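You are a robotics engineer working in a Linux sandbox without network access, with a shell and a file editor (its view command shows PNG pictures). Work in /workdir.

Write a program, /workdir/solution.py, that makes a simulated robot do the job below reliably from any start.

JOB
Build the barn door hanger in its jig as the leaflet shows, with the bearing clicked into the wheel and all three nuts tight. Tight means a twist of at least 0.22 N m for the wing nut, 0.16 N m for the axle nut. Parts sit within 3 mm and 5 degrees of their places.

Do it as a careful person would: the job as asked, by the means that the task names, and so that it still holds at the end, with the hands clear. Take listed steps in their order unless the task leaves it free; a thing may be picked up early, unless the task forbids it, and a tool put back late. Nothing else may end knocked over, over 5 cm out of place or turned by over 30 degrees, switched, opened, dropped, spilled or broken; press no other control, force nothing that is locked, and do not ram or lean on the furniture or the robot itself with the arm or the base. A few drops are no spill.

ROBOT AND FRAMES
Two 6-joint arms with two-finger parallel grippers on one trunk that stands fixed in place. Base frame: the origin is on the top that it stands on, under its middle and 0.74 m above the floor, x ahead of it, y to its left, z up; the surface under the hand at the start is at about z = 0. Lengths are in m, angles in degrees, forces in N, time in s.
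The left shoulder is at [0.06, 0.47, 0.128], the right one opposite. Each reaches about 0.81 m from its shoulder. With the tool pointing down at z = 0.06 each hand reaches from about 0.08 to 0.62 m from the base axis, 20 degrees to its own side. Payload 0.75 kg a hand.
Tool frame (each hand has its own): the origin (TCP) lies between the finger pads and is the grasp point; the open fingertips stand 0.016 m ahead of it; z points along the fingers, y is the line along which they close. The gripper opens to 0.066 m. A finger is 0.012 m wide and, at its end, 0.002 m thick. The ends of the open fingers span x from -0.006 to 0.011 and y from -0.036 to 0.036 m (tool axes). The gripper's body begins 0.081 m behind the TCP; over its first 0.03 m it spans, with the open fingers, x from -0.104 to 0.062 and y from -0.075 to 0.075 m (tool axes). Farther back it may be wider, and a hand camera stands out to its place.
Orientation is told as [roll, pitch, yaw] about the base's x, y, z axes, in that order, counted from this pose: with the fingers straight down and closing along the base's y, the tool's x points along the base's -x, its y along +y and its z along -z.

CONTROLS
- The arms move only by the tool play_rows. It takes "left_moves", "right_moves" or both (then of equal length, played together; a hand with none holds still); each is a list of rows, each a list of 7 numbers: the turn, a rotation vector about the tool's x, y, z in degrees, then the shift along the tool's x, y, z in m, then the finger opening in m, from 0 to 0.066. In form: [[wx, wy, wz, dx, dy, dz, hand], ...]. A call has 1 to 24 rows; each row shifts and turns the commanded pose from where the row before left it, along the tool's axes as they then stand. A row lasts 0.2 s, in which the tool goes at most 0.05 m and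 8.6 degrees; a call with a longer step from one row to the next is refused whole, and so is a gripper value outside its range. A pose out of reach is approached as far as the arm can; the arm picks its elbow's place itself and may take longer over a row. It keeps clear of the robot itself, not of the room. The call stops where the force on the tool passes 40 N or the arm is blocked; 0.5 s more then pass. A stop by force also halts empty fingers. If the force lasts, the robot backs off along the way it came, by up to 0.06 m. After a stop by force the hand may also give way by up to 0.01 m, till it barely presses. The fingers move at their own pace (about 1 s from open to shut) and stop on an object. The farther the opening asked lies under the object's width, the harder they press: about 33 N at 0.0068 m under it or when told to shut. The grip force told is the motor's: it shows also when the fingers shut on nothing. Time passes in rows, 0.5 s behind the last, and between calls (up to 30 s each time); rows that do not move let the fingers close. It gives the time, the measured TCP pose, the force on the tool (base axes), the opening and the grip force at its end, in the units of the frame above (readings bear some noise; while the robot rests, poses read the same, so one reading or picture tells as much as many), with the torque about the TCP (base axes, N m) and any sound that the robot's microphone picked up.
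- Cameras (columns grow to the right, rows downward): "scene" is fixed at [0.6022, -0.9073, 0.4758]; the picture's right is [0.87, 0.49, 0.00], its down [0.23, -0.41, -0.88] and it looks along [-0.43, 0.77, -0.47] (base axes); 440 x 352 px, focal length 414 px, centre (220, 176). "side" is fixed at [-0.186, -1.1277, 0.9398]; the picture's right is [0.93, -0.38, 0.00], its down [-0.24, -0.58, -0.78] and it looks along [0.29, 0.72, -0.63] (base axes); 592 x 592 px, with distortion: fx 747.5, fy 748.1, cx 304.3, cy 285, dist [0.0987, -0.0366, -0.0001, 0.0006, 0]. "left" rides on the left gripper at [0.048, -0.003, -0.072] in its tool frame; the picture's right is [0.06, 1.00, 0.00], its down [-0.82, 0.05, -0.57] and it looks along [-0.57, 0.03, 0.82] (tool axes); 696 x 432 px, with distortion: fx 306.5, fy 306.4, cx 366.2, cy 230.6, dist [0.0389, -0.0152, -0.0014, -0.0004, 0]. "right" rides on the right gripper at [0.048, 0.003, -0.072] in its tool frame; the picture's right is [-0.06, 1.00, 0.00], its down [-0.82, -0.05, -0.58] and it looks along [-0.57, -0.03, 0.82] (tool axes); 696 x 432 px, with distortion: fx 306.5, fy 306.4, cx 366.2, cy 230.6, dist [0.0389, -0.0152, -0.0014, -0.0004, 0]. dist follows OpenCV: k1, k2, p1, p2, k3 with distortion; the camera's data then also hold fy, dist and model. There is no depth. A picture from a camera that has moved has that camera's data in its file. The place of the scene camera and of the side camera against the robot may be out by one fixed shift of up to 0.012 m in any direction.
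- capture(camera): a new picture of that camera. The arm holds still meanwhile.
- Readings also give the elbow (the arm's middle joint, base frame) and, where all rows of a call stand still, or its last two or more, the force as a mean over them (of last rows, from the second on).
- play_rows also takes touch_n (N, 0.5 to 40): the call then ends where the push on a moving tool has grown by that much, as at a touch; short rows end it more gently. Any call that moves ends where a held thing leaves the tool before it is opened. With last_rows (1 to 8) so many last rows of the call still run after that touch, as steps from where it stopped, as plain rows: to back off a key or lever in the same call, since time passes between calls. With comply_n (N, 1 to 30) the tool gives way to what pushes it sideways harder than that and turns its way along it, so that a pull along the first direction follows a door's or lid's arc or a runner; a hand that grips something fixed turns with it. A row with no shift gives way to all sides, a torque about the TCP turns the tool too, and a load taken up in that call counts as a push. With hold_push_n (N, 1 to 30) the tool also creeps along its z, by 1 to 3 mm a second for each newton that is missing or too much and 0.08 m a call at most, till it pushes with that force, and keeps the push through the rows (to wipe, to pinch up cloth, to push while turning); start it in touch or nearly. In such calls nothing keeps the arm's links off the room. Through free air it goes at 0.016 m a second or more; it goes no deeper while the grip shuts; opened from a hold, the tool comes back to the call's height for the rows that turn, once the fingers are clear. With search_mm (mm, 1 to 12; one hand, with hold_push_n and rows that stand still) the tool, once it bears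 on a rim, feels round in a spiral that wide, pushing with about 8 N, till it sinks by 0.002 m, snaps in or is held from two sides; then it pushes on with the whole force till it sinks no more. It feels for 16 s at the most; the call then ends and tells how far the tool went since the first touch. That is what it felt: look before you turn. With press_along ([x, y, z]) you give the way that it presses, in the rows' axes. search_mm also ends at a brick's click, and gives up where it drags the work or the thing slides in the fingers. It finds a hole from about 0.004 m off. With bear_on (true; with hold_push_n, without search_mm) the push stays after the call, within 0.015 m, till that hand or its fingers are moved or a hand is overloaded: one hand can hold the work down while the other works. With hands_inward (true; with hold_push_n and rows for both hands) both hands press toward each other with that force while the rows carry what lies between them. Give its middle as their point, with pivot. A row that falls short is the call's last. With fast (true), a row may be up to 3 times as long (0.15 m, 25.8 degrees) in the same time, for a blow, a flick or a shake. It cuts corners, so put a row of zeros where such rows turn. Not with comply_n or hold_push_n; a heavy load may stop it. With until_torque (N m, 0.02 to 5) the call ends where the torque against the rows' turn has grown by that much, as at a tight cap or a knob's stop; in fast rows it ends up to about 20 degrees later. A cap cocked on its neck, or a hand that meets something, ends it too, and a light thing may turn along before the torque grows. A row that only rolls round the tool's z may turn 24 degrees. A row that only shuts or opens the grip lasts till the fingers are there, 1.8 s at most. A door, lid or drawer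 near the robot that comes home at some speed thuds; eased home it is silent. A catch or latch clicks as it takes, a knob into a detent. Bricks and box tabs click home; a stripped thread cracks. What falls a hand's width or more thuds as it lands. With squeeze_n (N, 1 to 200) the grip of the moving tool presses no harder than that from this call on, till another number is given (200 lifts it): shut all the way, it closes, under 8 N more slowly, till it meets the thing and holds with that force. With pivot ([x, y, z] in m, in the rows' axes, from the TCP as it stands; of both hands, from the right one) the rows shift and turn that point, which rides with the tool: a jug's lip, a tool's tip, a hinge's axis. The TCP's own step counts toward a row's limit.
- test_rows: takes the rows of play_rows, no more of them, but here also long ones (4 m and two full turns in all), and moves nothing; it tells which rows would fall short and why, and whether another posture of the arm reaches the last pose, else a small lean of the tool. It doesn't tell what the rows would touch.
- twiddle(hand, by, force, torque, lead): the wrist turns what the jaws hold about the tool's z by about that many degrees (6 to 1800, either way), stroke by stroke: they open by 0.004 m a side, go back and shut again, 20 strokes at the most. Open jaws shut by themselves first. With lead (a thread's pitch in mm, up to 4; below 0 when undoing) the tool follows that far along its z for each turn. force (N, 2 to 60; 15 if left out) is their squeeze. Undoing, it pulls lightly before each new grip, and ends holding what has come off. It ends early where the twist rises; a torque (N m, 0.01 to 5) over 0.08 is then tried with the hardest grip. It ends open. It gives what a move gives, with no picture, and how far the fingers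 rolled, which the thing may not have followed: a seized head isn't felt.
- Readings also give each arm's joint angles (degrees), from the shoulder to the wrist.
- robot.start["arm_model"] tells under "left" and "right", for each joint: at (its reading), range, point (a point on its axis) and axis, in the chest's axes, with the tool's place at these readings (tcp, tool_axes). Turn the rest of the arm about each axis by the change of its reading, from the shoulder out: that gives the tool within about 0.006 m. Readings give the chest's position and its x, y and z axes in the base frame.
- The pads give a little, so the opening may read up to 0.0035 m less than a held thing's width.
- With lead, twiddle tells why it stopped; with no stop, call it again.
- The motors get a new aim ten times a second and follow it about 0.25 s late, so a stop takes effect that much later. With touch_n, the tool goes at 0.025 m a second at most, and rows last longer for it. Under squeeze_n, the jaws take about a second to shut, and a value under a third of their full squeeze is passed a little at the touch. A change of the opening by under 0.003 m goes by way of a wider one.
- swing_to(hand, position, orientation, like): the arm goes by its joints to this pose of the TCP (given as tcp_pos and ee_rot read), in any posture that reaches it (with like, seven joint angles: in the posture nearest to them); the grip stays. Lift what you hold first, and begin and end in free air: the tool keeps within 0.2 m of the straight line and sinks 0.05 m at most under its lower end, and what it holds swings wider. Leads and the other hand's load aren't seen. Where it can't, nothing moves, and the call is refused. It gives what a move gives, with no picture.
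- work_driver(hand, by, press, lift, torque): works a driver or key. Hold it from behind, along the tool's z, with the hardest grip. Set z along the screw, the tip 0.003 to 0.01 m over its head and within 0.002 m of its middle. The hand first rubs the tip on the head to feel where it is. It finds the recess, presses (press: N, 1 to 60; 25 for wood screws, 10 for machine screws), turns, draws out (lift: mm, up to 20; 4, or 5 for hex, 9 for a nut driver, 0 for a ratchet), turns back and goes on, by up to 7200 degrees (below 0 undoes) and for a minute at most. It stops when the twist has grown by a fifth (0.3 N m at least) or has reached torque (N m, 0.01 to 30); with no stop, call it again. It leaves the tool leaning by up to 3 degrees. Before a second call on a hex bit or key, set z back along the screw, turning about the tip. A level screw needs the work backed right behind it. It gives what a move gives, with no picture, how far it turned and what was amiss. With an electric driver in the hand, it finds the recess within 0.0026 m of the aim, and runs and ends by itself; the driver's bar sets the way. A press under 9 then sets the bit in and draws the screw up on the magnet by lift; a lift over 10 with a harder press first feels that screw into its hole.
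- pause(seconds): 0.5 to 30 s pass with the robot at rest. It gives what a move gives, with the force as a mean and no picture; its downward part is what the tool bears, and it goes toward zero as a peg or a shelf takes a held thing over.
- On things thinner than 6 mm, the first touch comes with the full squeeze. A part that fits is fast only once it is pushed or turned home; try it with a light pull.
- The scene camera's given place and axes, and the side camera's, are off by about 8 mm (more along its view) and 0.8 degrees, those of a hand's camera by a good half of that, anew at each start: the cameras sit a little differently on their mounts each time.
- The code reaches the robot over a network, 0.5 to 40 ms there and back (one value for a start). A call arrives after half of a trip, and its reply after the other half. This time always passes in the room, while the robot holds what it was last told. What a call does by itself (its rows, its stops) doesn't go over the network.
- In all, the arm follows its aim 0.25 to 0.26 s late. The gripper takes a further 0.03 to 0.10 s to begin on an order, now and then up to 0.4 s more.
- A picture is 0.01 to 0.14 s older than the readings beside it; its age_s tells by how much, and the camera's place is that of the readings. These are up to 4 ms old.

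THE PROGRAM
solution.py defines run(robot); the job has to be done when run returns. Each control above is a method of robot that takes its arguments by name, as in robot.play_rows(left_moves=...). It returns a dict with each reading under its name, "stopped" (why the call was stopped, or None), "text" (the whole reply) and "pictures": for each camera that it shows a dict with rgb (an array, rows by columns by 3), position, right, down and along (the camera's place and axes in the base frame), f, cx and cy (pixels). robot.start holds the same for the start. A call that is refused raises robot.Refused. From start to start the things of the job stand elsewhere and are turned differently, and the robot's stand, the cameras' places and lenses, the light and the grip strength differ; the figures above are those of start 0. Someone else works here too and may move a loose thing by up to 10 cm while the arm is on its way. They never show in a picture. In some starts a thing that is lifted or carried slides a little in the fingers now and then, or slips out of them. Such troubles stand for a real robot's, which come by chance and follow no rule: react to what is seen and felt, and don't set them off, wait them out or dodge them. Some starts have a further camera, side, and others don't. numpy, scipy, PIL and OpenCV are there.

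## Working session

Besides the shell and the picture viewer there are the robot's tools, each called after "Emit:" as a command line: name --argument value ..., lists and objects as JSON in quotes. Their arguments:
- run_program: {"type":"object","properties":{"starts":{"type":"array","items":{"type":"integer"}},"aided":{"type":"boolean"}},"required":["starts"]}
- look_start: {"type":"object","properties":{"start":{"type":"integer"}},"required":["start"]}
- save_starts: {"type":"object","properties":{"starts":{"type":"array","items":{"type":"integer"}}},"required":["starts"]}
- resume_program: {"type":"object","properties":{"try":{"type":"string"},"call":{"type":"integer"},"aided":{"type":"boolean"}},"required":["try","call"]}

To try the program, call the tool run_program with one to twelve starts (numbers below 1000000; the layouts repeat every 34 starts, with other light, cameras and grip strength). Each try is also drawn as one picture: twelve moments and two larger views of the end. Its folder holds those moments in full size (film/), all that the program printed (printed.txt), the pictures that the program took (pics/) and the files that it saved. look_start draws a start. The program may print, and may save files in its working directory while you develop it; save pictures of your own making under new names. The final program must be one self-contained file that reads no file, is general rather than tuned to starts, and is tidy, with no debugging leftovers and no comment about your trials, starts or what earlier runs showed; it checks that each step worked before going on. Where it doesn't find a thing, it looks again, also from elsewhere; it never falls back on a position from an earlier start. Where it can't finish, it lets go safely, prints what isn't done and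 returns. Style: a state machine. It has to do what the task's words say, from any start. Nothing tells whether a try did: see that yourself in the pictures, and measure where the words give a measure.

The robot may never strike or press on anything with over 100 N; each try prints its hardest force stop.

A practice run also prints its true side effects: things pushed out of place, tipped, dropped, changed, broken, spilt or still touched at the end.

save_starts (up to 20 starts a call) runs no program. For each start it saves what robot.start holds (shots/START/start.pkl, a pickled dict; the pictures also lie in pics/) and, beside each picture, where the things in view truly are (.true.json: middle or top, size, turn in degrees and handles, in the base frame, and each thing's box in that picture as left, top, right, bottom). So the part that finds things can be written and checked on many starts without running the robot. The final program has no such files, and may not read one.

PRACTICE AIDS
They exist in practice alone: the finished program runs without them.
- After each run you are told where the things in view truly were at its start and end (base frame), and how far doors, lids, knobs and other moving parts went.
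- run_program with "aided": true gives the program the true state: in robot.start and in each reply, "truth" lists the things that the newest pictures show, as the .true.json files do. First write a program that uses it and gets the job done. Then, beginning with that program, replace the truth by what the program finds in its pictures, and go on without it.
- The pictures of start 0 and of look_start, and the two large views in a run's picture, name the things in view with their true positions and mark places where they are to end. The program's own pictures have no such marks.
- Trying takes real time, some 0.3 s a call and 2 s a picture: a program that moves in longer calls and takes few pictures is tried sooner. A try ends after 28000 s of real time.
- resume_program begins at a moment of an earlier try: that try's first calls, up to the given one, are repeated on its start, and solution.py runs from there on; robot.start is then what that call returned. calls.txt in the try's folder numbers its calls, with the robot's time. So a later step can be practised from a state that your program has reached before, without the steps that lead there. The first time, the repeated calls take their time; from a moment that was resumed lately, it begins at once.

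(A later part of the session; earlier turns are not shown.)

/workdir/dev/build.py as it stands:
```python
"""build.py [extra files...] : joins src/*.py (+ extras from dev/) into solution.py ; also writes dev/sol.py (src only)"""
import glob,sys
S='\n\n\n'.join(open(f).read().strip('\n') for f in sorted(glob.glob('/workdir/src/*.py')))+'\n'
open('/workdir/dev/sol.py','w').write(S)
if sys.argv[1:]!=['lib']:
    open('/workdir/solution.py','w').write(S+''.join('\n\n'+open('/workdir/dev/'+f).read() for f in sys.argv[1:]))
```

Emit:
run_program --starts '[299,300,302,303,304,305,306,308,319,323,325,328]'

```text
start 299: the program ran to its end; ended at 763 s after 611 calls; force stops 0; side effects: none; picture: runs/050_start299/film.png
truly, at the start (base frame, m): door stile middle [0.372, 0.021, 0.01], turned -139.0 degrees; spacer middle [0.249, -0.398, 0.005], turned -47.0 degrees; roller wheel middle [0.303, -0.148, 0.008], turned -138.0 degrees; washer middle [0.195, -0.425, 0.015], turned -90.0 degrees; wing nut middle [0.342, 0.279, 0.01], turned -55.0 degrees; wing nut middle [0.227, 0.201, 0.01], turned -87.0 degrees; ball bearing middle [0.102, -0.077, 0.005], turned -134.0 degrees; axle nut middle [0.364, -0.253, 0.007], turned -84.0 degrees; hanger strap middle [0.195, -0.099, 0.039], turned -90.0 degrees; leaflet middle [0.535, -0.461, 0.133], turned -98.0 degrees
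truly, at the end (base frame, m): door stile middle [0.196, -0.015, 0.026], turned -91.0 degrees; spacer middle [0.194, -0.206, 0.022], turned 22.0 degrees; roller wheel middle [0.195, -0.206, 0.035], turned -120.0 degrees; washer middle [0.194, -0.206, 0.047], turned -28.0 degrees; wing nut middle [0.195, 0.005, 0.046], turned 3.0 degrees; wing nut middle [0.195, -0.075, 0.046], turned 19.0 degrees; ball bearing middle [0.195, -0.206, 0.041], turned -161.0 degrees; axle nut middle [0.194, -0.206, 0.056], turned 101.0 degrees; leaflet middle [0.535, -0.461, 0.133], turned -98.0 degrees
door stile: done
outer wing nut: done
inner wing nut: done
spacer: done
roller wheel: done
ball bearing: done
washer: done
axle nut: done
the hanger is built

start 300: the program ran to its end; ended at 738 s after 576 calls; force stops 0; side effects: none; picture: runs/050_start300/film.png
truly, at the start (base frame, m): door stile middle [0.296, 0.059, 0.01], turned -66.0 degrees; spacer middle [0.079, -0.225, 0.005], turned 34.0 degrees; roller wheel middle [0.24, -0.269, 0.008], turned -24.0 degrees; washer middle [0.138, -0.377, 0.015], turned -95.0 degrees; wing nut middle [0.273, 0.328, 0.01], turned 35.0 degrees; wing nut middle [0.251, 0.236, 0.01], turned 167.0 degrees; ball bearing middle [0.283, -0.103, 0.005], turned -15.0 degrees; axle nut middle [0.302, -0.362, 0.007], turned 113.0 degrees; hanger strap middle [0.145, -0.049, 0.039], turned -90.0 degrees; leaflet middle [0.486, -0.405, 0.133], turned -103.0 degrees
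truly, at the end (base frame, m): door stile middle [0.145, 0.035, 0.026], turned -90.0 degrees; spacer middle [0.145, -0.156, 0.022], turned 36.0 degrees; roller wheel middle [0.145, -0.156, 0.035], turned 21.0 degrees; washer middle [0.144, -0.157, 0.047], turned -71.0 degrees; wing nut middle [0.145, -0.026, 0.046], turned -5.0 degrees; wing nut middle [0.145, 0.054, 0.046], turned 177.0 degrees; ball bearing middle [0.145, -0.156, 0.041], turned 1.0 degrees; axle nut middle [0.145, -0.157, 0.056], turned -65.0 degrees; leaflet middle [0.486, -0.405, 0.133], turned -103.0 degrees
door stile: done
outer wing nut: done
inner wing nut: done
spacer: done
roller wheel: done
ball bearing: done
washer: done
axle nut: done
the hanger is built

start 302: the program ran to its end; ended at 719 s after 579 calls; force stops 0; side effects: none; picture: runs/050_start302/film.png
truly, at the start (base frame, m): door stile middle [0.379, 0.196, 0.01], turned 151.0 degrees; spacer middle [0.144, -0.195, 0.005], turned -116.0 degrees; roller wheel middle [0.392, -0.038, 0.008], turned 163.0 degrees; washer middle [0.244, -0.376, 0.015], turned -90.0 degrees; wing nut middle [0.118, 0.212, 0.01], turned 145.0 degrees; wing nut middle [0.216, 0.243, 0.01], turned 96.0 degrees; ball bearing middle [0.415, -0.36, 0.005], turned -15.0 degrees; axle nut middle [0.099, -0.091, 0.007], turned 68.0 degrees; hanger strap middle [0.245, -0.049, 0.039], turned -90.0 degrees; leaflet middle [0.594, -0.417, 0.133], turned -98.0 degrees
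truly, at the end (base frame, m): door stile middle [0.245, 0.036, 0.026], turned -89.0 degrees; spacer middle [0.246, -0.155, 0.022], turned -101.0 degrees; roller wheel middle [0.245, -0.155, 0.035], turned 178.0 degrees; wing nut middle [0.245, -0.025, 0.046], turned -171.0 degrees; wing nut middle [0.246, 0.055, 0.046], turned -170.0 degrees; ball bearing middle [0.245, -0.155, 0.041], turned -1.0 degrees; axle nut middle [0.245, -0.156, 0.056], turned -170.0 degrees; leaflet middle [0.594, -0.417, 0.133], turned -98.0 degrees
door stile: done
outer wing nut: done
inner wing nut: done
spacer: done
roller wheel: done
ball bearing: done
washer: done
axle nut: done
the hanger is built

start 303: the program ran to its end; ended at 743 s after 601 calls; force stops 0; side effects: none; picture: runs/050_start303/film.png
truly, at the start (base frame, m): door stile middle [0.355, 0.122, 0.01], turned 21.0 degrees; spacer middle [0.29, -0.23, 0.005], turned 128.0 degrees; roller wheel middle [0.293, -0.137, 0.008], turned 125.0 degrees; washer middle [0.195, -0.425, 0.015], turned -90.0 degrees; wing nut middle [0.195, 0.227, 0.01], turned -89.0 degrees; wing nut middle [0.175, 0.086, 0.01], turned -77.0 degrees; ball bearing middle [0.124, -0.274, 0.005], turned -172.0 degrees; axle nut middle [0.283, -0.518, 0.007], turned 35.0 degrees; hanger strap middle [0.195, -0.099, 0.039], turned -90.0 degrees; leaflet middle [0.514, -0.418, 0.133], turned -94.0 degrees
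truly, at the end (base frame, m): door stile middle [0.196, -0.016, 0.026], turned -91.0 degrees; spacer middle [0.195, -0.207, 0.022], turned 163.0 degrees; roller wheel middle [0.195, -0.206, 0.035], turned 139.0 degrees; washer middle [0.195, -0.207, 0.047], turned -27.0 degrees; wing nut middle [0.195, -0.076, 0.046], turned 1.0 degrees; wing nut middle [0.195, 0.004, 0.046], turned 5.0 degrees; ball bearing middle [0.195, -0.206, 0.041], turned 175.0 degrees; axle nut middle [0.194, -0.207, 0.056], turned -98.0 degrees; leaflet middle [0.514, -0.418, 0.133], turned -94.0 degrees
door stile: done
outer wing nut: done
inner wing nut: done
spacer: done
roller wheel: done
ball bearing: done
washer: done
axle nut: done
the hanger is built

start 304: the program ran to its end; ended at 712 s after 578 calls; force stops 0; side effects: none; picture: runs/050_start304/film.png
truly, at the start (base frame, m): door stile middle [0.456, -0.009, 0.01], turned 159.0 degrees; spacer middle [0.144, -0.087, 0.005], turned 50.0 degrees; roller wheel middle [0.171, -0.266, 0.008], turned -58.0 degrees; washer middle [0.245, -0.375, 0.015], turned -90.0 degrees; wing nut middle [0.36, 0.096, 0.01], turned 80.0 degrees; wing nut middle [0.353, 0.171, 0.01], turned -15.0 degrees; ball bearing middle [0.39, -0.178, 0.005], turned 74.0 degrees; axle nut middle [0.203, -0.474, 0.007], turned 105.0 degrees; hanger strap middle [0.245, -0.049, 0.039], turned -90.0 degrees; leaflet middle [0.591, -0.402, 0.133], turned -100.0 degrees
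truly, at the end (base frame, m): door stile middle [0.246, 0.036, 0.026], turned -90.0 degrees; spacer middle [0.245, -0.156, 0.022], turned 35.0 degrees; roller wheel middle [0.245, -0.155, 0.035], turned -59.0 degrees; washer middle [0.244, -0.156, 0.047], turned -30.0 degrees; wing nut middle [0.245, -0.025, 0.046], turned -166.0 degrees; wing nut middle [0.245, 0.055, 0.046], turned 11.0 degrees; ball bearing middle [0.245, -0.155, 0.041], turned 89.0 degrees; axle nut middle [0.245, -0.156, 0.056], turned -44.0 degrees; leaflet middle [0.591, -0.402, 0.133], turned -100.0 degrees
door stile: done
outer wing nut: done
inner wing nut: done
spacer: done
roller wheel: done
ball bearing: done
washer: done
axle nut: done
the hanger is built

start 305: the program ran to its end; ended at 699 s after 557 calls; force stops 0; side effects: none; picture: runs/050_start305/film.png
truly, at the start (base frame, m): door stile middle [0.332, 0.213, 0.01], turned -16.0 degrees; spacer middle [0.332, -0.216, 0.005], turned -157.0 degrees; roller wheel middle [0.212, -0.455, 0.008], turned -173.0 degrees; washer middle [0.249, -0.377, 0.015], turned -86.0 degrees; wing nut middle [0.141, 0.2, 0.01], turned 56.0 degrees; wing nut middle [0.209, 0.343, 0.01], turned -79.0 degrees; ball bearing middle [0.471, -0.12, 0.005], turned 28.0 degrees; axle nut middle [0.251, -0.281, 0.007], turned -105.0 degrees; hanger strap middle [0.245, -0.049, 0.039], turned -90.0 degrees; leaflet middle [0.588, -0.388, 0.133], turned -100.0 degrees
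truly, at the end (base frame, m): door stile middle [0.245, 0.035, 0.026], turned -91.0 degrees; spacer middle [0.245, -0.156, 0.022], turned -169.0 degrees; roller wheel middle [0.244, -0.156, 0.035], turned -113.0 degrees; washer middle [0.244, -0.156, 0.047], turned -26.0 degrees; wing nut middle [0.245, -0.025, 0.046], turned -171.0 degrees; wing nut middle [0.245, 0.055, 0.046], turned 25.0 degrees; ball bearing middle [0.244, -0.156, 0.041], turned 57.0 degrees; axle nut middle [0.244, -0.156, 0.056], turned 44.0 degrees; leaflet middle [0.588, -0.388, 0.133], turned -100.0 degrees
door stile: done
outer wing nut: done
inner wing nut: done
spacer: done
roller wheel: done
ball bearing: done
washer: done
axle nut: done
the hanger is built

start 306: the program ran to its end; ended at 746 s after 582 calls; force stops 0; side effects: none; picture: runs/050_start306/film.png
truly, at the start (base frame, m): door stile middle [0.427, 0.069, 0.01], turned 115.0 degrees; roller wheel middle [0.051, -0.293, 0.008], turned -180.0 degrees; washer middle [0.195, -0.425, 0.015], turned -90.0 degrees; wing nut middle [0.184, 0.324, 0.01], turned 31.0 degrees; wing nut middle [0.139, 0.135, 0.01], turned -94.0 degrees; ball bearing middle [0.291, -0.438, 0.005], turned -31.0 degrees; axle nut middle [0.115, -0.185, 0.007], turned -89.0 degrees; hanger strap middle [0.195, -0.099, 0.039], turned -90.0 degrees; leaflet middle [0.52, -0.419, 0.133], turned -96.0 degrees
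truly, at the end (base frame, m): door stile middle [0.196, -0.015, 0.026], turned -91.0 degrees; roller wheel middle [0.194, -0.206, 0.035], turned 152.0 degrees; washer middle [0.194, -0.206, 0.047], turned -27.0 degrees; wing nut middle [0.195, -0.076, 0.046], turned 52.0 degrees; wing nut middle [0.195, 0.004, 0.046], turned 4.0 degrees; ball bearing middle [0.194, -0.206, 0.041], turned 17.0 degrees; axle nut middle [0.194, -0.207, 0.056], turned 95.0 degrees; leaflet middle [0.52, -0.419, 0.133], turned -96.0 degrees
door stile: done
outer wing nut: done
inner wing nut: done
spacer: done
roller wheel: done
ball bearing: done
washer: done
axle nut: done
the hanger is built

start 308: the program ran to its end; ended at 728 s after 580 calls; force stops 0; side effects: none; picture: runs/050_start308/film.png
truly, at the start (base frame, m): door stile middle [0.482, 0.044, 0.01], turned -85.0 degrees; spacer middle [0.481, -0.106, 0.005], turned 26.0 degrees; roller wheel middle [0.345, -0.131, 0.008], turned 27.0 degrees; washer middle [0.245, -0.425, 0.015], turned -90.0 degrees; wing nut middle [0.328, -0.045, 0.01], turned 163.0 degrees; wing nut middle [0.12, 0.129, 0.01], turned -47.0 degrees; ball bearing middle [0.384, -0.436, 0.005], turned -43.0 degrees; axle nut middle [0.354, -0.348, 0.007], turned 92.0 degrees; hanger strap middle [0.245, -0.099, 0.039], turned -90.0 degrees; leaflet middle [0.588, -0.463, 0.133], turned -100.0 degrees
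truly, at the end (base frame, m): door stile middle [0.246, -0.016, 0.026], turned -90.0 degrees; spacer middle [0.245, -0.207, 0.022], turned 54.0 degrees; roller wheel middle [0.244, -0.206, 0.035], turned 38.0 degrees; washer middle [0.244, -0.207, 0.047], turned -44.0 degrees; wing nut middle [0.245, -0.076, 0.046], turned -52.0 degrees; wing nut middle [0.245, 0.004, 0.046], turned 2.0 degrees; ball bearing middle [0.244, -0.206, 0.041], turned -3.0 degrees; axle nut middle [0.244, -0.207, 0.056], turned -87.0 degrees; leaflet middle [0.588, -0.463, 0.133], turned -100.0 degrees
door stile: done
outer wing nut: done
inner wing nut: done
spacer: done
roller wheel: done
ball bearing: done
washer: done
axle nut: done
the hanger is built

start 319: the program ran to its end; ended at 756 s after 613 calls; force stops 0; side effects: none; picture: runs/050_start319/film.png
truly, at the start (base frame, m): door stile middle [0.069, -0.224, 0.01], turned 87.0 degrees; spacer middle [0.061, 0.241, 0.005], turned -30.0 degrees; roller wheel middle [0.31, -0.34, 0.008], turned 89.0 degrees; washer middle [-0.014, 0.163, 0.015], turned 135.0 degrees; wing nut middle [0.5, -0.187, 0.01], turned -109.0 degrees; wing nut middle [0.421, 0.001, 0.01], turned -44.0 degrees; ball bearing middle [0.079, 0.118, 0.005], turned 166.0 degrees; axle nut middle [0.141, 0.166, 0.007], turned 29.0 degrees
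truly, at the end (base frame, m): door stile middle [0.275, -0.128, 0.026], turned 135.0 degrees; spacer middle [0.141, 0.008, 0.022], turned -19.0 degrees; roller wheel middle [0.141, 0.008, 0.035], turned 139.0 degrees; washer middle [0.141, 0.008, 0.047], turned -150.0 degrees; wing nut middle [0.289, -0.141, 0.046], turned -41.0 degrees; wing nut middle [0.233, -0.085, 0.046], turned -38.0 degrees; ball bearing middle [0.141, 0.008, 0.041], turned 161.0 degrees; axle nut middle [0.141, 0.008, 0.056], turned 177.0 degrees
door stile: done
outer wing nut: done
inner wing nut: done
spacer: done
roller wheel: done
ball bearing: done
washer: done
axle nut: done
the hanger is built

start 323: the program ran to its end; ended at 817 s after 628 calls; force stops 0; side effects: none; picture: runs/050_start323/film.png
truly, at the start (base frame, m): door stile middle [0.139, 0.145, 0.01], turned 164.0 degrees; spacer middle [0.477, -0.409, 0.005], turned 156.0 degrees; roller wheel middle [0.282, -0.151, 0.008], turned -46.0 degrees; washer middle [0.37, -0.444, 0.015], turned -49.0 degrees; wing nut middle [0.14, -0.102, 0.01], turned 44.0 degrees; wing nut middle [-0.026, 0.125, 0.01], turned 101.0 degrees; ball bearing middle [0.233, -0.544, 0.005], turned 0.0 degrees; axle nut middle [0.451, -0.301, 0.007], turned -34.0 degrees; hanger strap middle [0.137, -0.215, 0.039], turned -45.0 degrees
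truly, at the end (base frame, m): door stile middle [0.077, -0.155, 0.026], turned -46.0 degrees; spacer middle [0.212, -0.29, 0.022], turned -167.0 degrees; roller wheel middle [0.212, -0.29, 0.035], turned -58.0 degrees; washer middle [0.212, -0.291, 0.047], turned -47.0 degrees; wing nut middle [0.064, -0.141, 0.046], turned 166.0 degrees; wing nut middle [0.12, -0.198, 0.046], turned -29.0 degrees; ball bearing middle [0.212, -0.29, 0.041], turned 78.0 degrees; axle nut middle [0.212, -0.291, 0.056], turned -164.0 degrees
door stile: done
outer wing nut: done
inner wing nut: done
spacer: done
roller wheel: done
ball bearing: done
washer: done
axle nut: done
the hanger is built

start 325: the program ran to its end; ended at 765 s after 594 calls; force stops 0; side effects: none; picture: runs/050_start325/film.png
truly, at the start (base frame, m): door stile middle [0.286, 0.02, 0.01], turned 107.0 degrees; spacer middle [0.307, -0.496, 0.005], turned 165.0 degrees; roller wheel middle [0.438, -0.313, 0.008], turned -176.0 degrees; washer middle [0.368, -0.445, 0.015], turned -45.0 degrees; wing nut middle [0.281, -0.214, 0.01], turned 48.0 degrees; wing nut middle [-0.073, -0.039, 0.01], turned 49.0 degrees; ball bearing middle [0.234, -0.384, 0.005], turned 142.0 degrees; axle nut middle [0.453, -0.544, 0.007], turned 101.0 degrees; hanger strap middle [0.137, -0.215, 0.039], turned -45.0 degrees; leaflet middle [0.595, -0.176, 0.133], turned -55.0 degrees
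truly, at the end (base frame, m): door stile middle [0.077, -0.156, 0.026], turned -45.0 degrees; spacer middle [0.212, -0.29, 0.022], turned -145.0 degrees; roller wheel middle [0.212, -0.291, 0.035], turned -126.0 degrees; washer middle [0.212, -0.291, 0.047], turned -41.0 degrees; wing nut middle [0.063, -0.141, 0.046], turned 169.0 degrees; wing nut middle [0.12, -0.198, 0.046], turned -23.0 degrees; ball bearing middle [0.212, -0.291, 0.041], turned 99.0 degrees; axle nut middle [0.212, -0.291, 0.056], turned -46.0 degrees
door stile: done
outer wing nut: done
inner wing nut: done
spacer: done
roller wheel: done
ball bearing: done
washer: done
axle nut: done
the hanger is built

start 328: the program ran to its end; ended at 752 s after 576 calls; force stops 0; side effects: none; picture: runs/050_start328/film.png
truly, at the start (base frame, m): door stile middle [0.227, -0.121, 0.01], turned -48.0 degrees; spacer middle [0.389, -0.209, 0.005], turned -16.0 degrees; roller wheel middle [0.345, -0.264, 0.008], turned -44.0 degrees; washer middle [0.368, -0.445, 0.015], turned -45.0 degrees; wing nut middle [0.073, 0.151, 0.01], turned 29.0 degrees; wing nut middle [0.217, 0.073, 0.01], turned 76.0 degrees; ball bearing middle [0.272, -0.437, 0.005], turned -62.0 degrees; axle nut middle [0.525, -0.391, 0.007], turned 109.0 degrees; hanger strap middle [0.137, -0.215, 0.039], turned -45.0 degrees
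truly, at the end (base frame, m): door stile middle [0.079, -0.155, 0.026], turned -46.0 degrees; spacer middle [0.212, -0.291, 0.022], turned -58.0 degrees; roller wheel middle [0.213, -0.291, 0.035], turned -24.0 degrees; washer middle [0.212, -0.291, 0.047], turned -40.0 degrees; wing nut middle [0.12, -0.198, 0.046], turned 152.0 degrees; wing nut middle [0.064, -0.141, 0.046], turned 167.0 degrees; ball bearing middle [0.213, -0.291, 0.041], turned -27.0 degrees; axle nut middle [0.212, -0.291, 0.056], turned -36.0 degrees
door stile: done
outer wing nut: done
inner wing nut: done
spacer: done
roller wheel: done
ball bearing: done
washer: done
axle nut: done
the hanger is built
```

```bash
cd /workdir && python3 dev/rep.py 050 && python3 dev/lint.py && wc -l src/* solution.py
```

```text
299 cal 2.31 Fz 14.0 INSERT:axle | REGRI:inner@336 SEARC:space@370 APPRO:space@375
300 cal 1.76 Fz 20.0 INSERT:rolle | seek:rolle@394
302 cal 1.69 Fz 16.0 CLICK:ball | SEARC:door@97 APPRO:door@106
303 cal 1.62 Fz 18.0 CLICK:ball | RELAY:outer@110 APPRO:outer@160
304 cal 1.92 Fz 20.0 INSERT:space | SEARC:outer@140 APPRO:outer@146
305 cal 1.93 Fz 18.0 INSERT:space | 
306 cal 2.04 Fz 16.0 CLICK:ball | seek:space@382 seek:axle@540
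308 cal 2.03 Fz 19.0 INSERT:ball | seek:space@362
319 cal 1.62 Fz 14.0 CLICK:ball | RELAY:inner@247 APPRO:inner@260 AIM:inner@276
323 cal 1.48 Fz 18.0 INSERT:ball | RELAY:door@109 APPRO:door@120 AIM:door@137 RELAY:inner@272 APPRO:inner@285 AIM:inner@301
325 cal 1.21 Fz 18.0 CLICK:ball | RELAY:inner@254 APPRO:inner@266 AIM:inner@283
328 cal 1.3 Fz 15.0 CLICK:ball | SEARC:inner@236 APPRO:inner@242
unused global run
undefined set()
    18 src/00_head.py
   120 src/10_geometry.py
   177 src/20_vision.py
   277 src/30_things.py
   293 src/40_finding.py
   268 src/50_arm.py
   306 src/60_room.py
   553 src/70_job.py
  2152 solution.py
  4164 total
```

```bash
cd /workdir && python3 dev/build.py && wc solution.py && sed -n 1,330p solution.py
```

```text
 2026 12303 97458 solution.py
"""Builds the barn door hanger in its jig with two arms and their hand cameras.

Order of the leaflet: stile, two wing nuts, spacer, wheel, bearing, washer, axle nut.
Poses are 4 x 4 matrices, lengths are in metres and angles in radians.
"""
from collections import Counter
from dataclasses import dataclass
from enum import Enum, auto
from itertools import product

import cv2
import numpy as np
from numpy.linalg import inv, norm
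from scipy.spatial.transform import Rotation

MM = 0.001
DEG = np.pi / 180
TURN = 2 * np.pi


# ---------------------------------------------------------------- geometry

def rot_y(angle):
    c, s = np.cos(angle), np.sin(angle)
    return np.array([[c, 0, s], [0, 1, 0], [-s, 0, c]])


def rot_z(angle):
    c, s = np.cos(angle), np.sin(angle)
    return np.array([[c, -s, 0], [s, c, 0], [0, 0, 1]])


def make_pose(position, rotation=None):
    pose = np.eye(4)
    pose[:3, 3] = position
    if rotation is not None:
        pose[:3, :3] = rotation
    return pose


def shift(x=0.0, y=0.0, z=0.0):
    return make_pose([x, y, z])


def spin(angle):
    return make_pose(0, rot_z(angle))


def pitch(angle):
    return make_pose(0, rot_y(angle))


def from_step(step):
    """Pose for six numbers: a shift and a rotation vector."""
    return make_pose(step[:3], cv2.Rodrigues(np.array(step[3:], float))[0])


def to_step(pose):
    return np.r_[pose[:3, 3], Rotation.from_matrix(pose[:3, :3]).as_rotvec()]


def carry(pose, points):
    return np.asarray(points) @ pose[:3, :3].T + pose[:3, 3]


def yaw_of(pose):
    return np.arctan2(pose[1, 0], pose[0, 0])


def lean_of(pose):
    """Angle between the pose's z axis and the vertical, up or down."""
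    return np.arccos(min(1.0, abs(pose[2, 2])))


def levelled(pose, z):
    """The pose stood upright at a given height."""
    return shift(*pose[:2, 3], z) @ spin(yaw_of(pose))


def wrap(angle, period=TURN):
    return (angle + period / 2) % period - period / 2


def apart(a, b):
    """Level distance between two poses."""
    return norm(a[:2, 3] - b[:2, 3])


def gap_to_box(pose, half, points):
    """Level distance of points from a rectangle round a pose; negative inside it."""
    beyond = abs(carry(inv(pose), points)[..., :2]) - half
    return norm(np.maximum(beyond, 0), axis=-1) + np.minimum(beyond.max(-1), 0)


def gap_to_rod(start, end, points):
    along = np.subtract(end, start)
    share = np.clip((points - start) @ along / (along @ along), 0, 1)
    return norm(points - start - share[..., None] * along, axis=-1)


def lattice(*axes):
    return np.stack(np.meshgrid(*axes, indexing="ij"), -1).reshape(-1, len(axes))


def span(half, step):
    count = int(round(half / step))
    return np.arange(-count, count + 1) * step


# -------------------------------------------------------------- kinematics

FINGERS_DOWN = make_pose(0, np.diag([-1.0, 1.0, -1.0]))
UPPER_ARM = np.array([0.05955, 0.0, 0.3])
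FOREARM = 0.3
HAND = 0.1997
FINGERTIP = 0.016
JOINT_LOW = np.array([-170, -100, 27, -80, 15, -168]) * DEG
JOINT_HIGH = np.array([170, 67, 172, 80, 121, 168]) * DEG


def forward(shoulder, joints):
    turn = rot_z(joints[0]) @ rot_y(joints[1])
    point = shoulder + turn @ UPPER_ARM
    turn = turn @ rot_y(joints[2])
    point = point + turn[:, 2] * FOREARM
    turn = turn @ rot_z(joints[3]) @ rot_y(joints[4]) @ rot_z(joints[5])
    return make_pose(point + turn[:, 2] * HAND, turn)


def inverse(shoulder, pose):
    """Elbow-up joint angles for a tool pose; beyond its reach the arm comes out straight."""
    wrist = pose[:3, 3] - pose[:3, 2] * HAND - shoulder
    upper, crook = norm(UPPER_ARM), np.arctan2(UPPER_ARM[0], UPPER_ARM[2])
    bend = np.arccos(np.clip((wrist @ wrist - upper**2 - FOREARM**2) / (2 * upper * FOREARM), -1, 1))
    waist = np.arctan2(wrist[1], wrist[0])
    lift = (np.arctan2(norm(wrist[:2]), wrist[2])
            - np.arctan2(FOREARM * np.sin(bend), upper + FOREARM * np.cos(bend)))
    rest = (rot_z(waist) @ rot_y(lift + bend)).T @ pose[:3, :3]
    return np.array([waist, lift - crook, bend + crook, np.arctan2(rest[1, 2], rest[0, 2]),
                     np.arccos(np.clip(rest[2, 2], -1, 1)), np.arctan2(rest[2, 1], -rest[2, 0])])


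# ------------------------------------------------------ pictures and edges

def camera_pose(picture):
    along = np.array(picture["along"]) / norm(picture["along"])
    down = np.cross(along, picture["right"])
    down /= norm(down)
    return make_pose(picture["position"], np.c_[np.cross(down, along), down, along])


class View:
    """A picture, the pose of its camera, and a mask of the pixels that nothing hides."""

    def __init__(self, picture, pose):
        self.rgb = np.asarray(picture["rgb"], np.uint8)
        self.pose = pose
        self.arm = self.joints = self.tints = None
        self.focal = np.array([picture["f"], picture.get("fy", picture["f"])])
        self.centre = np.array([picture["cx"], picture["cy"]]) - 0.5
        self.distortion = np.array(picture.get("dist", np.zeros(5)), float)
        self.free = np.zeros(self.rgb.shape[:2], np.uint8)
        self.free[3:-3, 3:-3] = 1
        self.blurred = (None, None)

    def smooth(self, sigma=0.6):
        if self.blurred[0] != sigma:
            self.blurred = (sigma, cv2.GaussianBlur(self.rgb.astype(np.float32), (0, 0), sigma))
        return self.blurred[1]

    def project(self, points):
        """Pixels of points; those behind the camera land far outside the picture."""
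        local = carry(inv(self.pose), points)
        depth = np.maximum(local[..., 2], 1e-4)
        x, y = local[..., 0] / depth, local[..., 1] / depth
        k1, k2, p1, p2 = self.distortion[:4]
        square = np.minimum(x * x + y * y, 2.5)
        gain = 1 + k1 * square + k2 * square**2
        near = square < 2.5
        bent = [x * gain + near * (2 * p1 * x * y + p2 * (square + 2 * x * x)),
                y * gain + near * (2 * p2 * x * y + p1 * (square + 2 * y * y))]
        return np.clip(np.stack(bent, -1) * self.focal + self.centre, -9000, 9000)

    def shows(self, pixels):
        return lookup(self.free, pixels, cv2.INTER_NEAREST) > 0

    def hide(self, pixels, margin=5):
        """Takes a polygon, and a margin round it, out of the free pixels."""
        polygon = [np.int32(np.round(pixels))]
        cv2.fillPoly(self.free, polygon, 0)
        cv2.polylines(self.free, polygon, True, 0, 2 * margin + 1)

    def hide_solid(self, points):
        ahead = carry(inv(self.pose), points)[:, 2] > 0.01
        if ahead.sum() > 2:
            self.hide(cv2.convexHull(np.float32(self.project(points[ahead])))[:, 0])

    def plan(self, pose, half_x, half_y, step, image):
        """An image of this view laid onto a pose's x-y plane (rows along y), and which cells of it are in view."""
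        x, y = np.meshgrid(span(half_x, step), span(half_y, step))
        pixels = self.project(carry(pose, np.stack([x, y, 0 * x], -1)))
        return lookup(image, pixels), self.shows(pixels)

    def behind(self, point, z):
        """Where the line of sight through a point meets a height."""
        ray = point - self.pose[:3, 3]
        return point + ray * (z - point[2]) / ray[2]

    def pixel_size(self, point):
        return norm(point - self.pose[:3, 3]) / self.focal[0]


def lookup(image, pixels, mode=cv2.INTER_LINEAR):
    shape = pixels.shape[:-1]
    grid = np.float32(pixels).reshape(-1, shape[-1], 2)
    values = cv2.remap(image, grid, None, mode, borderMode=cv2.BORDER_REPLICATE)
    return values.reshape(shape + image.shape[2:])


# An outline is an array with a row for each edge point: its place, the edge's direction (clockwise
# from above), its polarity (1: brighter outside, -1: darker outside, 0: either) and its weight.

def line(start, end, count, polarity=0, weight=1.0):
    start, end = np.array(start, float), np.array(end, float)
    places = start + (np.arange(count)[:, None] + 0.8) / (count + 0.6) * (end - start)
    return np.c_[places, np.tile(np.r_[(end - start) / norm(end - start), polarity, weight], (count, 1))]


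def circle(radius, z, x=0.0, count=28, polarity=0, weight=1.0):
    angle = np.arange(count) * TURN / count
    c, s, one = np.cos(angle), np.sin(angle), np.ones(count)
    return np.c_[x + radius * c, radius * s, z * one, s, -c, 0 * one, polarity * one, weight * one]


def rectangle(half_x, half_y, z, polarity=0, weight=1.0):
    corners = [[half_x, half_y, z], [half_x, -half_y, z], [-half_x, -half_y, z], [-half_x, half_y, z]]
    return np.vstack([line(corners[i], corners[(i + 1) % 4], count, polarity, weight)
                      for i, count in enumerate((12, 40, 12, 40))])


def trace(view, outline, pose):
    """Pixels of an outline at a pose, and their outward normals in the picture."""
    pixels = view.project(carry(pose, outline[:, :3]))
    along = view.project(carry(pose, outline[:, :3] + 1e-5 * outline[:, 3:6])) - pixels
    along /= norm(along, axis=1, keepdims=True) + 1e-12
    return pixels, np.c_[along[:, 1], -along[:, 0]]


def contrast(change, polarity):
    """Strength of a change of colour across an edge; nil where it goes the wrong way."""
    return np.where(polarity == 0, np.sqrt((change**2).mean(-1)), np.maximum(change.mean(-1) * polarity, 0))


def nearest_edges(image, pixels, normals, polarity, reach):
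    """Offset along each normal, and strength, of the clearest edge within reach."""
    offsets = span(reach + 1, 0.5)
    probes = pixels[:, None] + offsets[:, None] * normals[:, None]
    beside = (normals[:, ::-1] * [1, -1])[:, None]
    profile = sum(lookup(image, probes + k * beside) for k in (-1, 0, 1)) / 3
    slope = contrast((profile[:, 4:] - profile[:, :-4]) / 2, polarity[:, None])
    offsets = offsets[2:-2]
    peak = np.clip((slope * np.exp(-0.5 * (offsets / reach)**2)).argmax(1), 1, len(offsets) - 2)
    before, top, after = (slope[np.arange(len(peak)), peak + k] for k in (-1, 0, 1))
    fine = np.clip(0.5 * (before - after) / np.minimum(before - 2 * top + after, -1e-6), -1, 1)
    return offsets[peak] + 0.5 * fine, np.where((top >= before) & (top >= after), top, 0)


def match(view, outline, pose, shifts, blur=0.8):
    """How well the outline lies on edges of the picture, for each shift in its own axes."""
    image = view.smooth(blur)
    _, normals = trace(view, outline, pose)
    scores = []
    for some in np.array_split(shifts, 1 + len(shifts) // 2000):
        pixels = view.project(carry(pose, outline[:, :3] + some[:, None]))
        change = lookup(image, pixels + 1.2 * blur * normals) - lookup(image, pixels - 1.2 * blur * normals)
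        scores.append((np.sqrt(contrast(change, outline[:, 6])) * view.shows(pixels)) @ outline[:, 7])
    return np.concatenate(scores) / outline[:, 7].sum()


@dataclass
class Fit:
    outline: np.ndarray
    pose: np.ndarray
    information: np.ndarray     # of a step in the pose's own axes
    shown: np.ndarray           # which points of the outline are in view
    found: np.ndarray           # which of them lie on an edge

    @property
    def support(self):
        return self.found.sum() / max(self.shown.sum(), 12)


def fit(view, outline, pose, leeway, reaches):
    """Draws an outline onto edges within ever fewer pixels; leeway is how far off the pose may be, by axis."""
    image = view.smooth()
    places, prior, step = outline[:, :3], 1 / np.square(leeway), np.zeros(6)
    for reach in reaches:
        pixels, normals = trace(view, outline, pose @ from_step(step))
        offsets, strength = nearest_edges(image, pixels, normals, outline[:, 6], reach)
        aims = pixels + offsets[:, None] * normals
        shown = view.shows(pixels)
        trust = outline[:, 7] * shown * (strength > 1.3) * np.minimum(strength / 15, 1)

        def miss(trial):
            return ((view.project(carry(pose @ from_step(trial), places)) - aims) * normals).sum(1)

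        for _ in range(4):
            error = miss(step)
            slope = np.array([miss(step + d) - error for d in np.eye(6) * 1e-6]).T / 1e-6
            weight = trust / (1 + (4 * error / reach)**2) / 0.5**2
            information = slope.T @ (slope * weight[:, None])
            step = step - np.linalg.solve(information + np.diag(prior), slope.T @ (weight * error) + prior * step)
    tolerance = max(0.8, 0.4 * MM / view.pixel_size(carry(pose, places.mean(0))))
    return Fit(outline, pose @ from_step(step), information, shown, (trust > 0) & (abs(miss(step)) < tolerance))


def doubt(level, height, lean, turn):
    """Doubt about a pose, given in millimetres and degrees."""
    return np.array([level * MM, level * MM, height * MM, lean * DEG, lean * DEG, turn * DEG])


# ------------------------------------------------------------------ things

@dataclass(frozen=True)
class Stud:
    x: float
    radius: float
    top: float

    def tubes(self, above=0.0):
```

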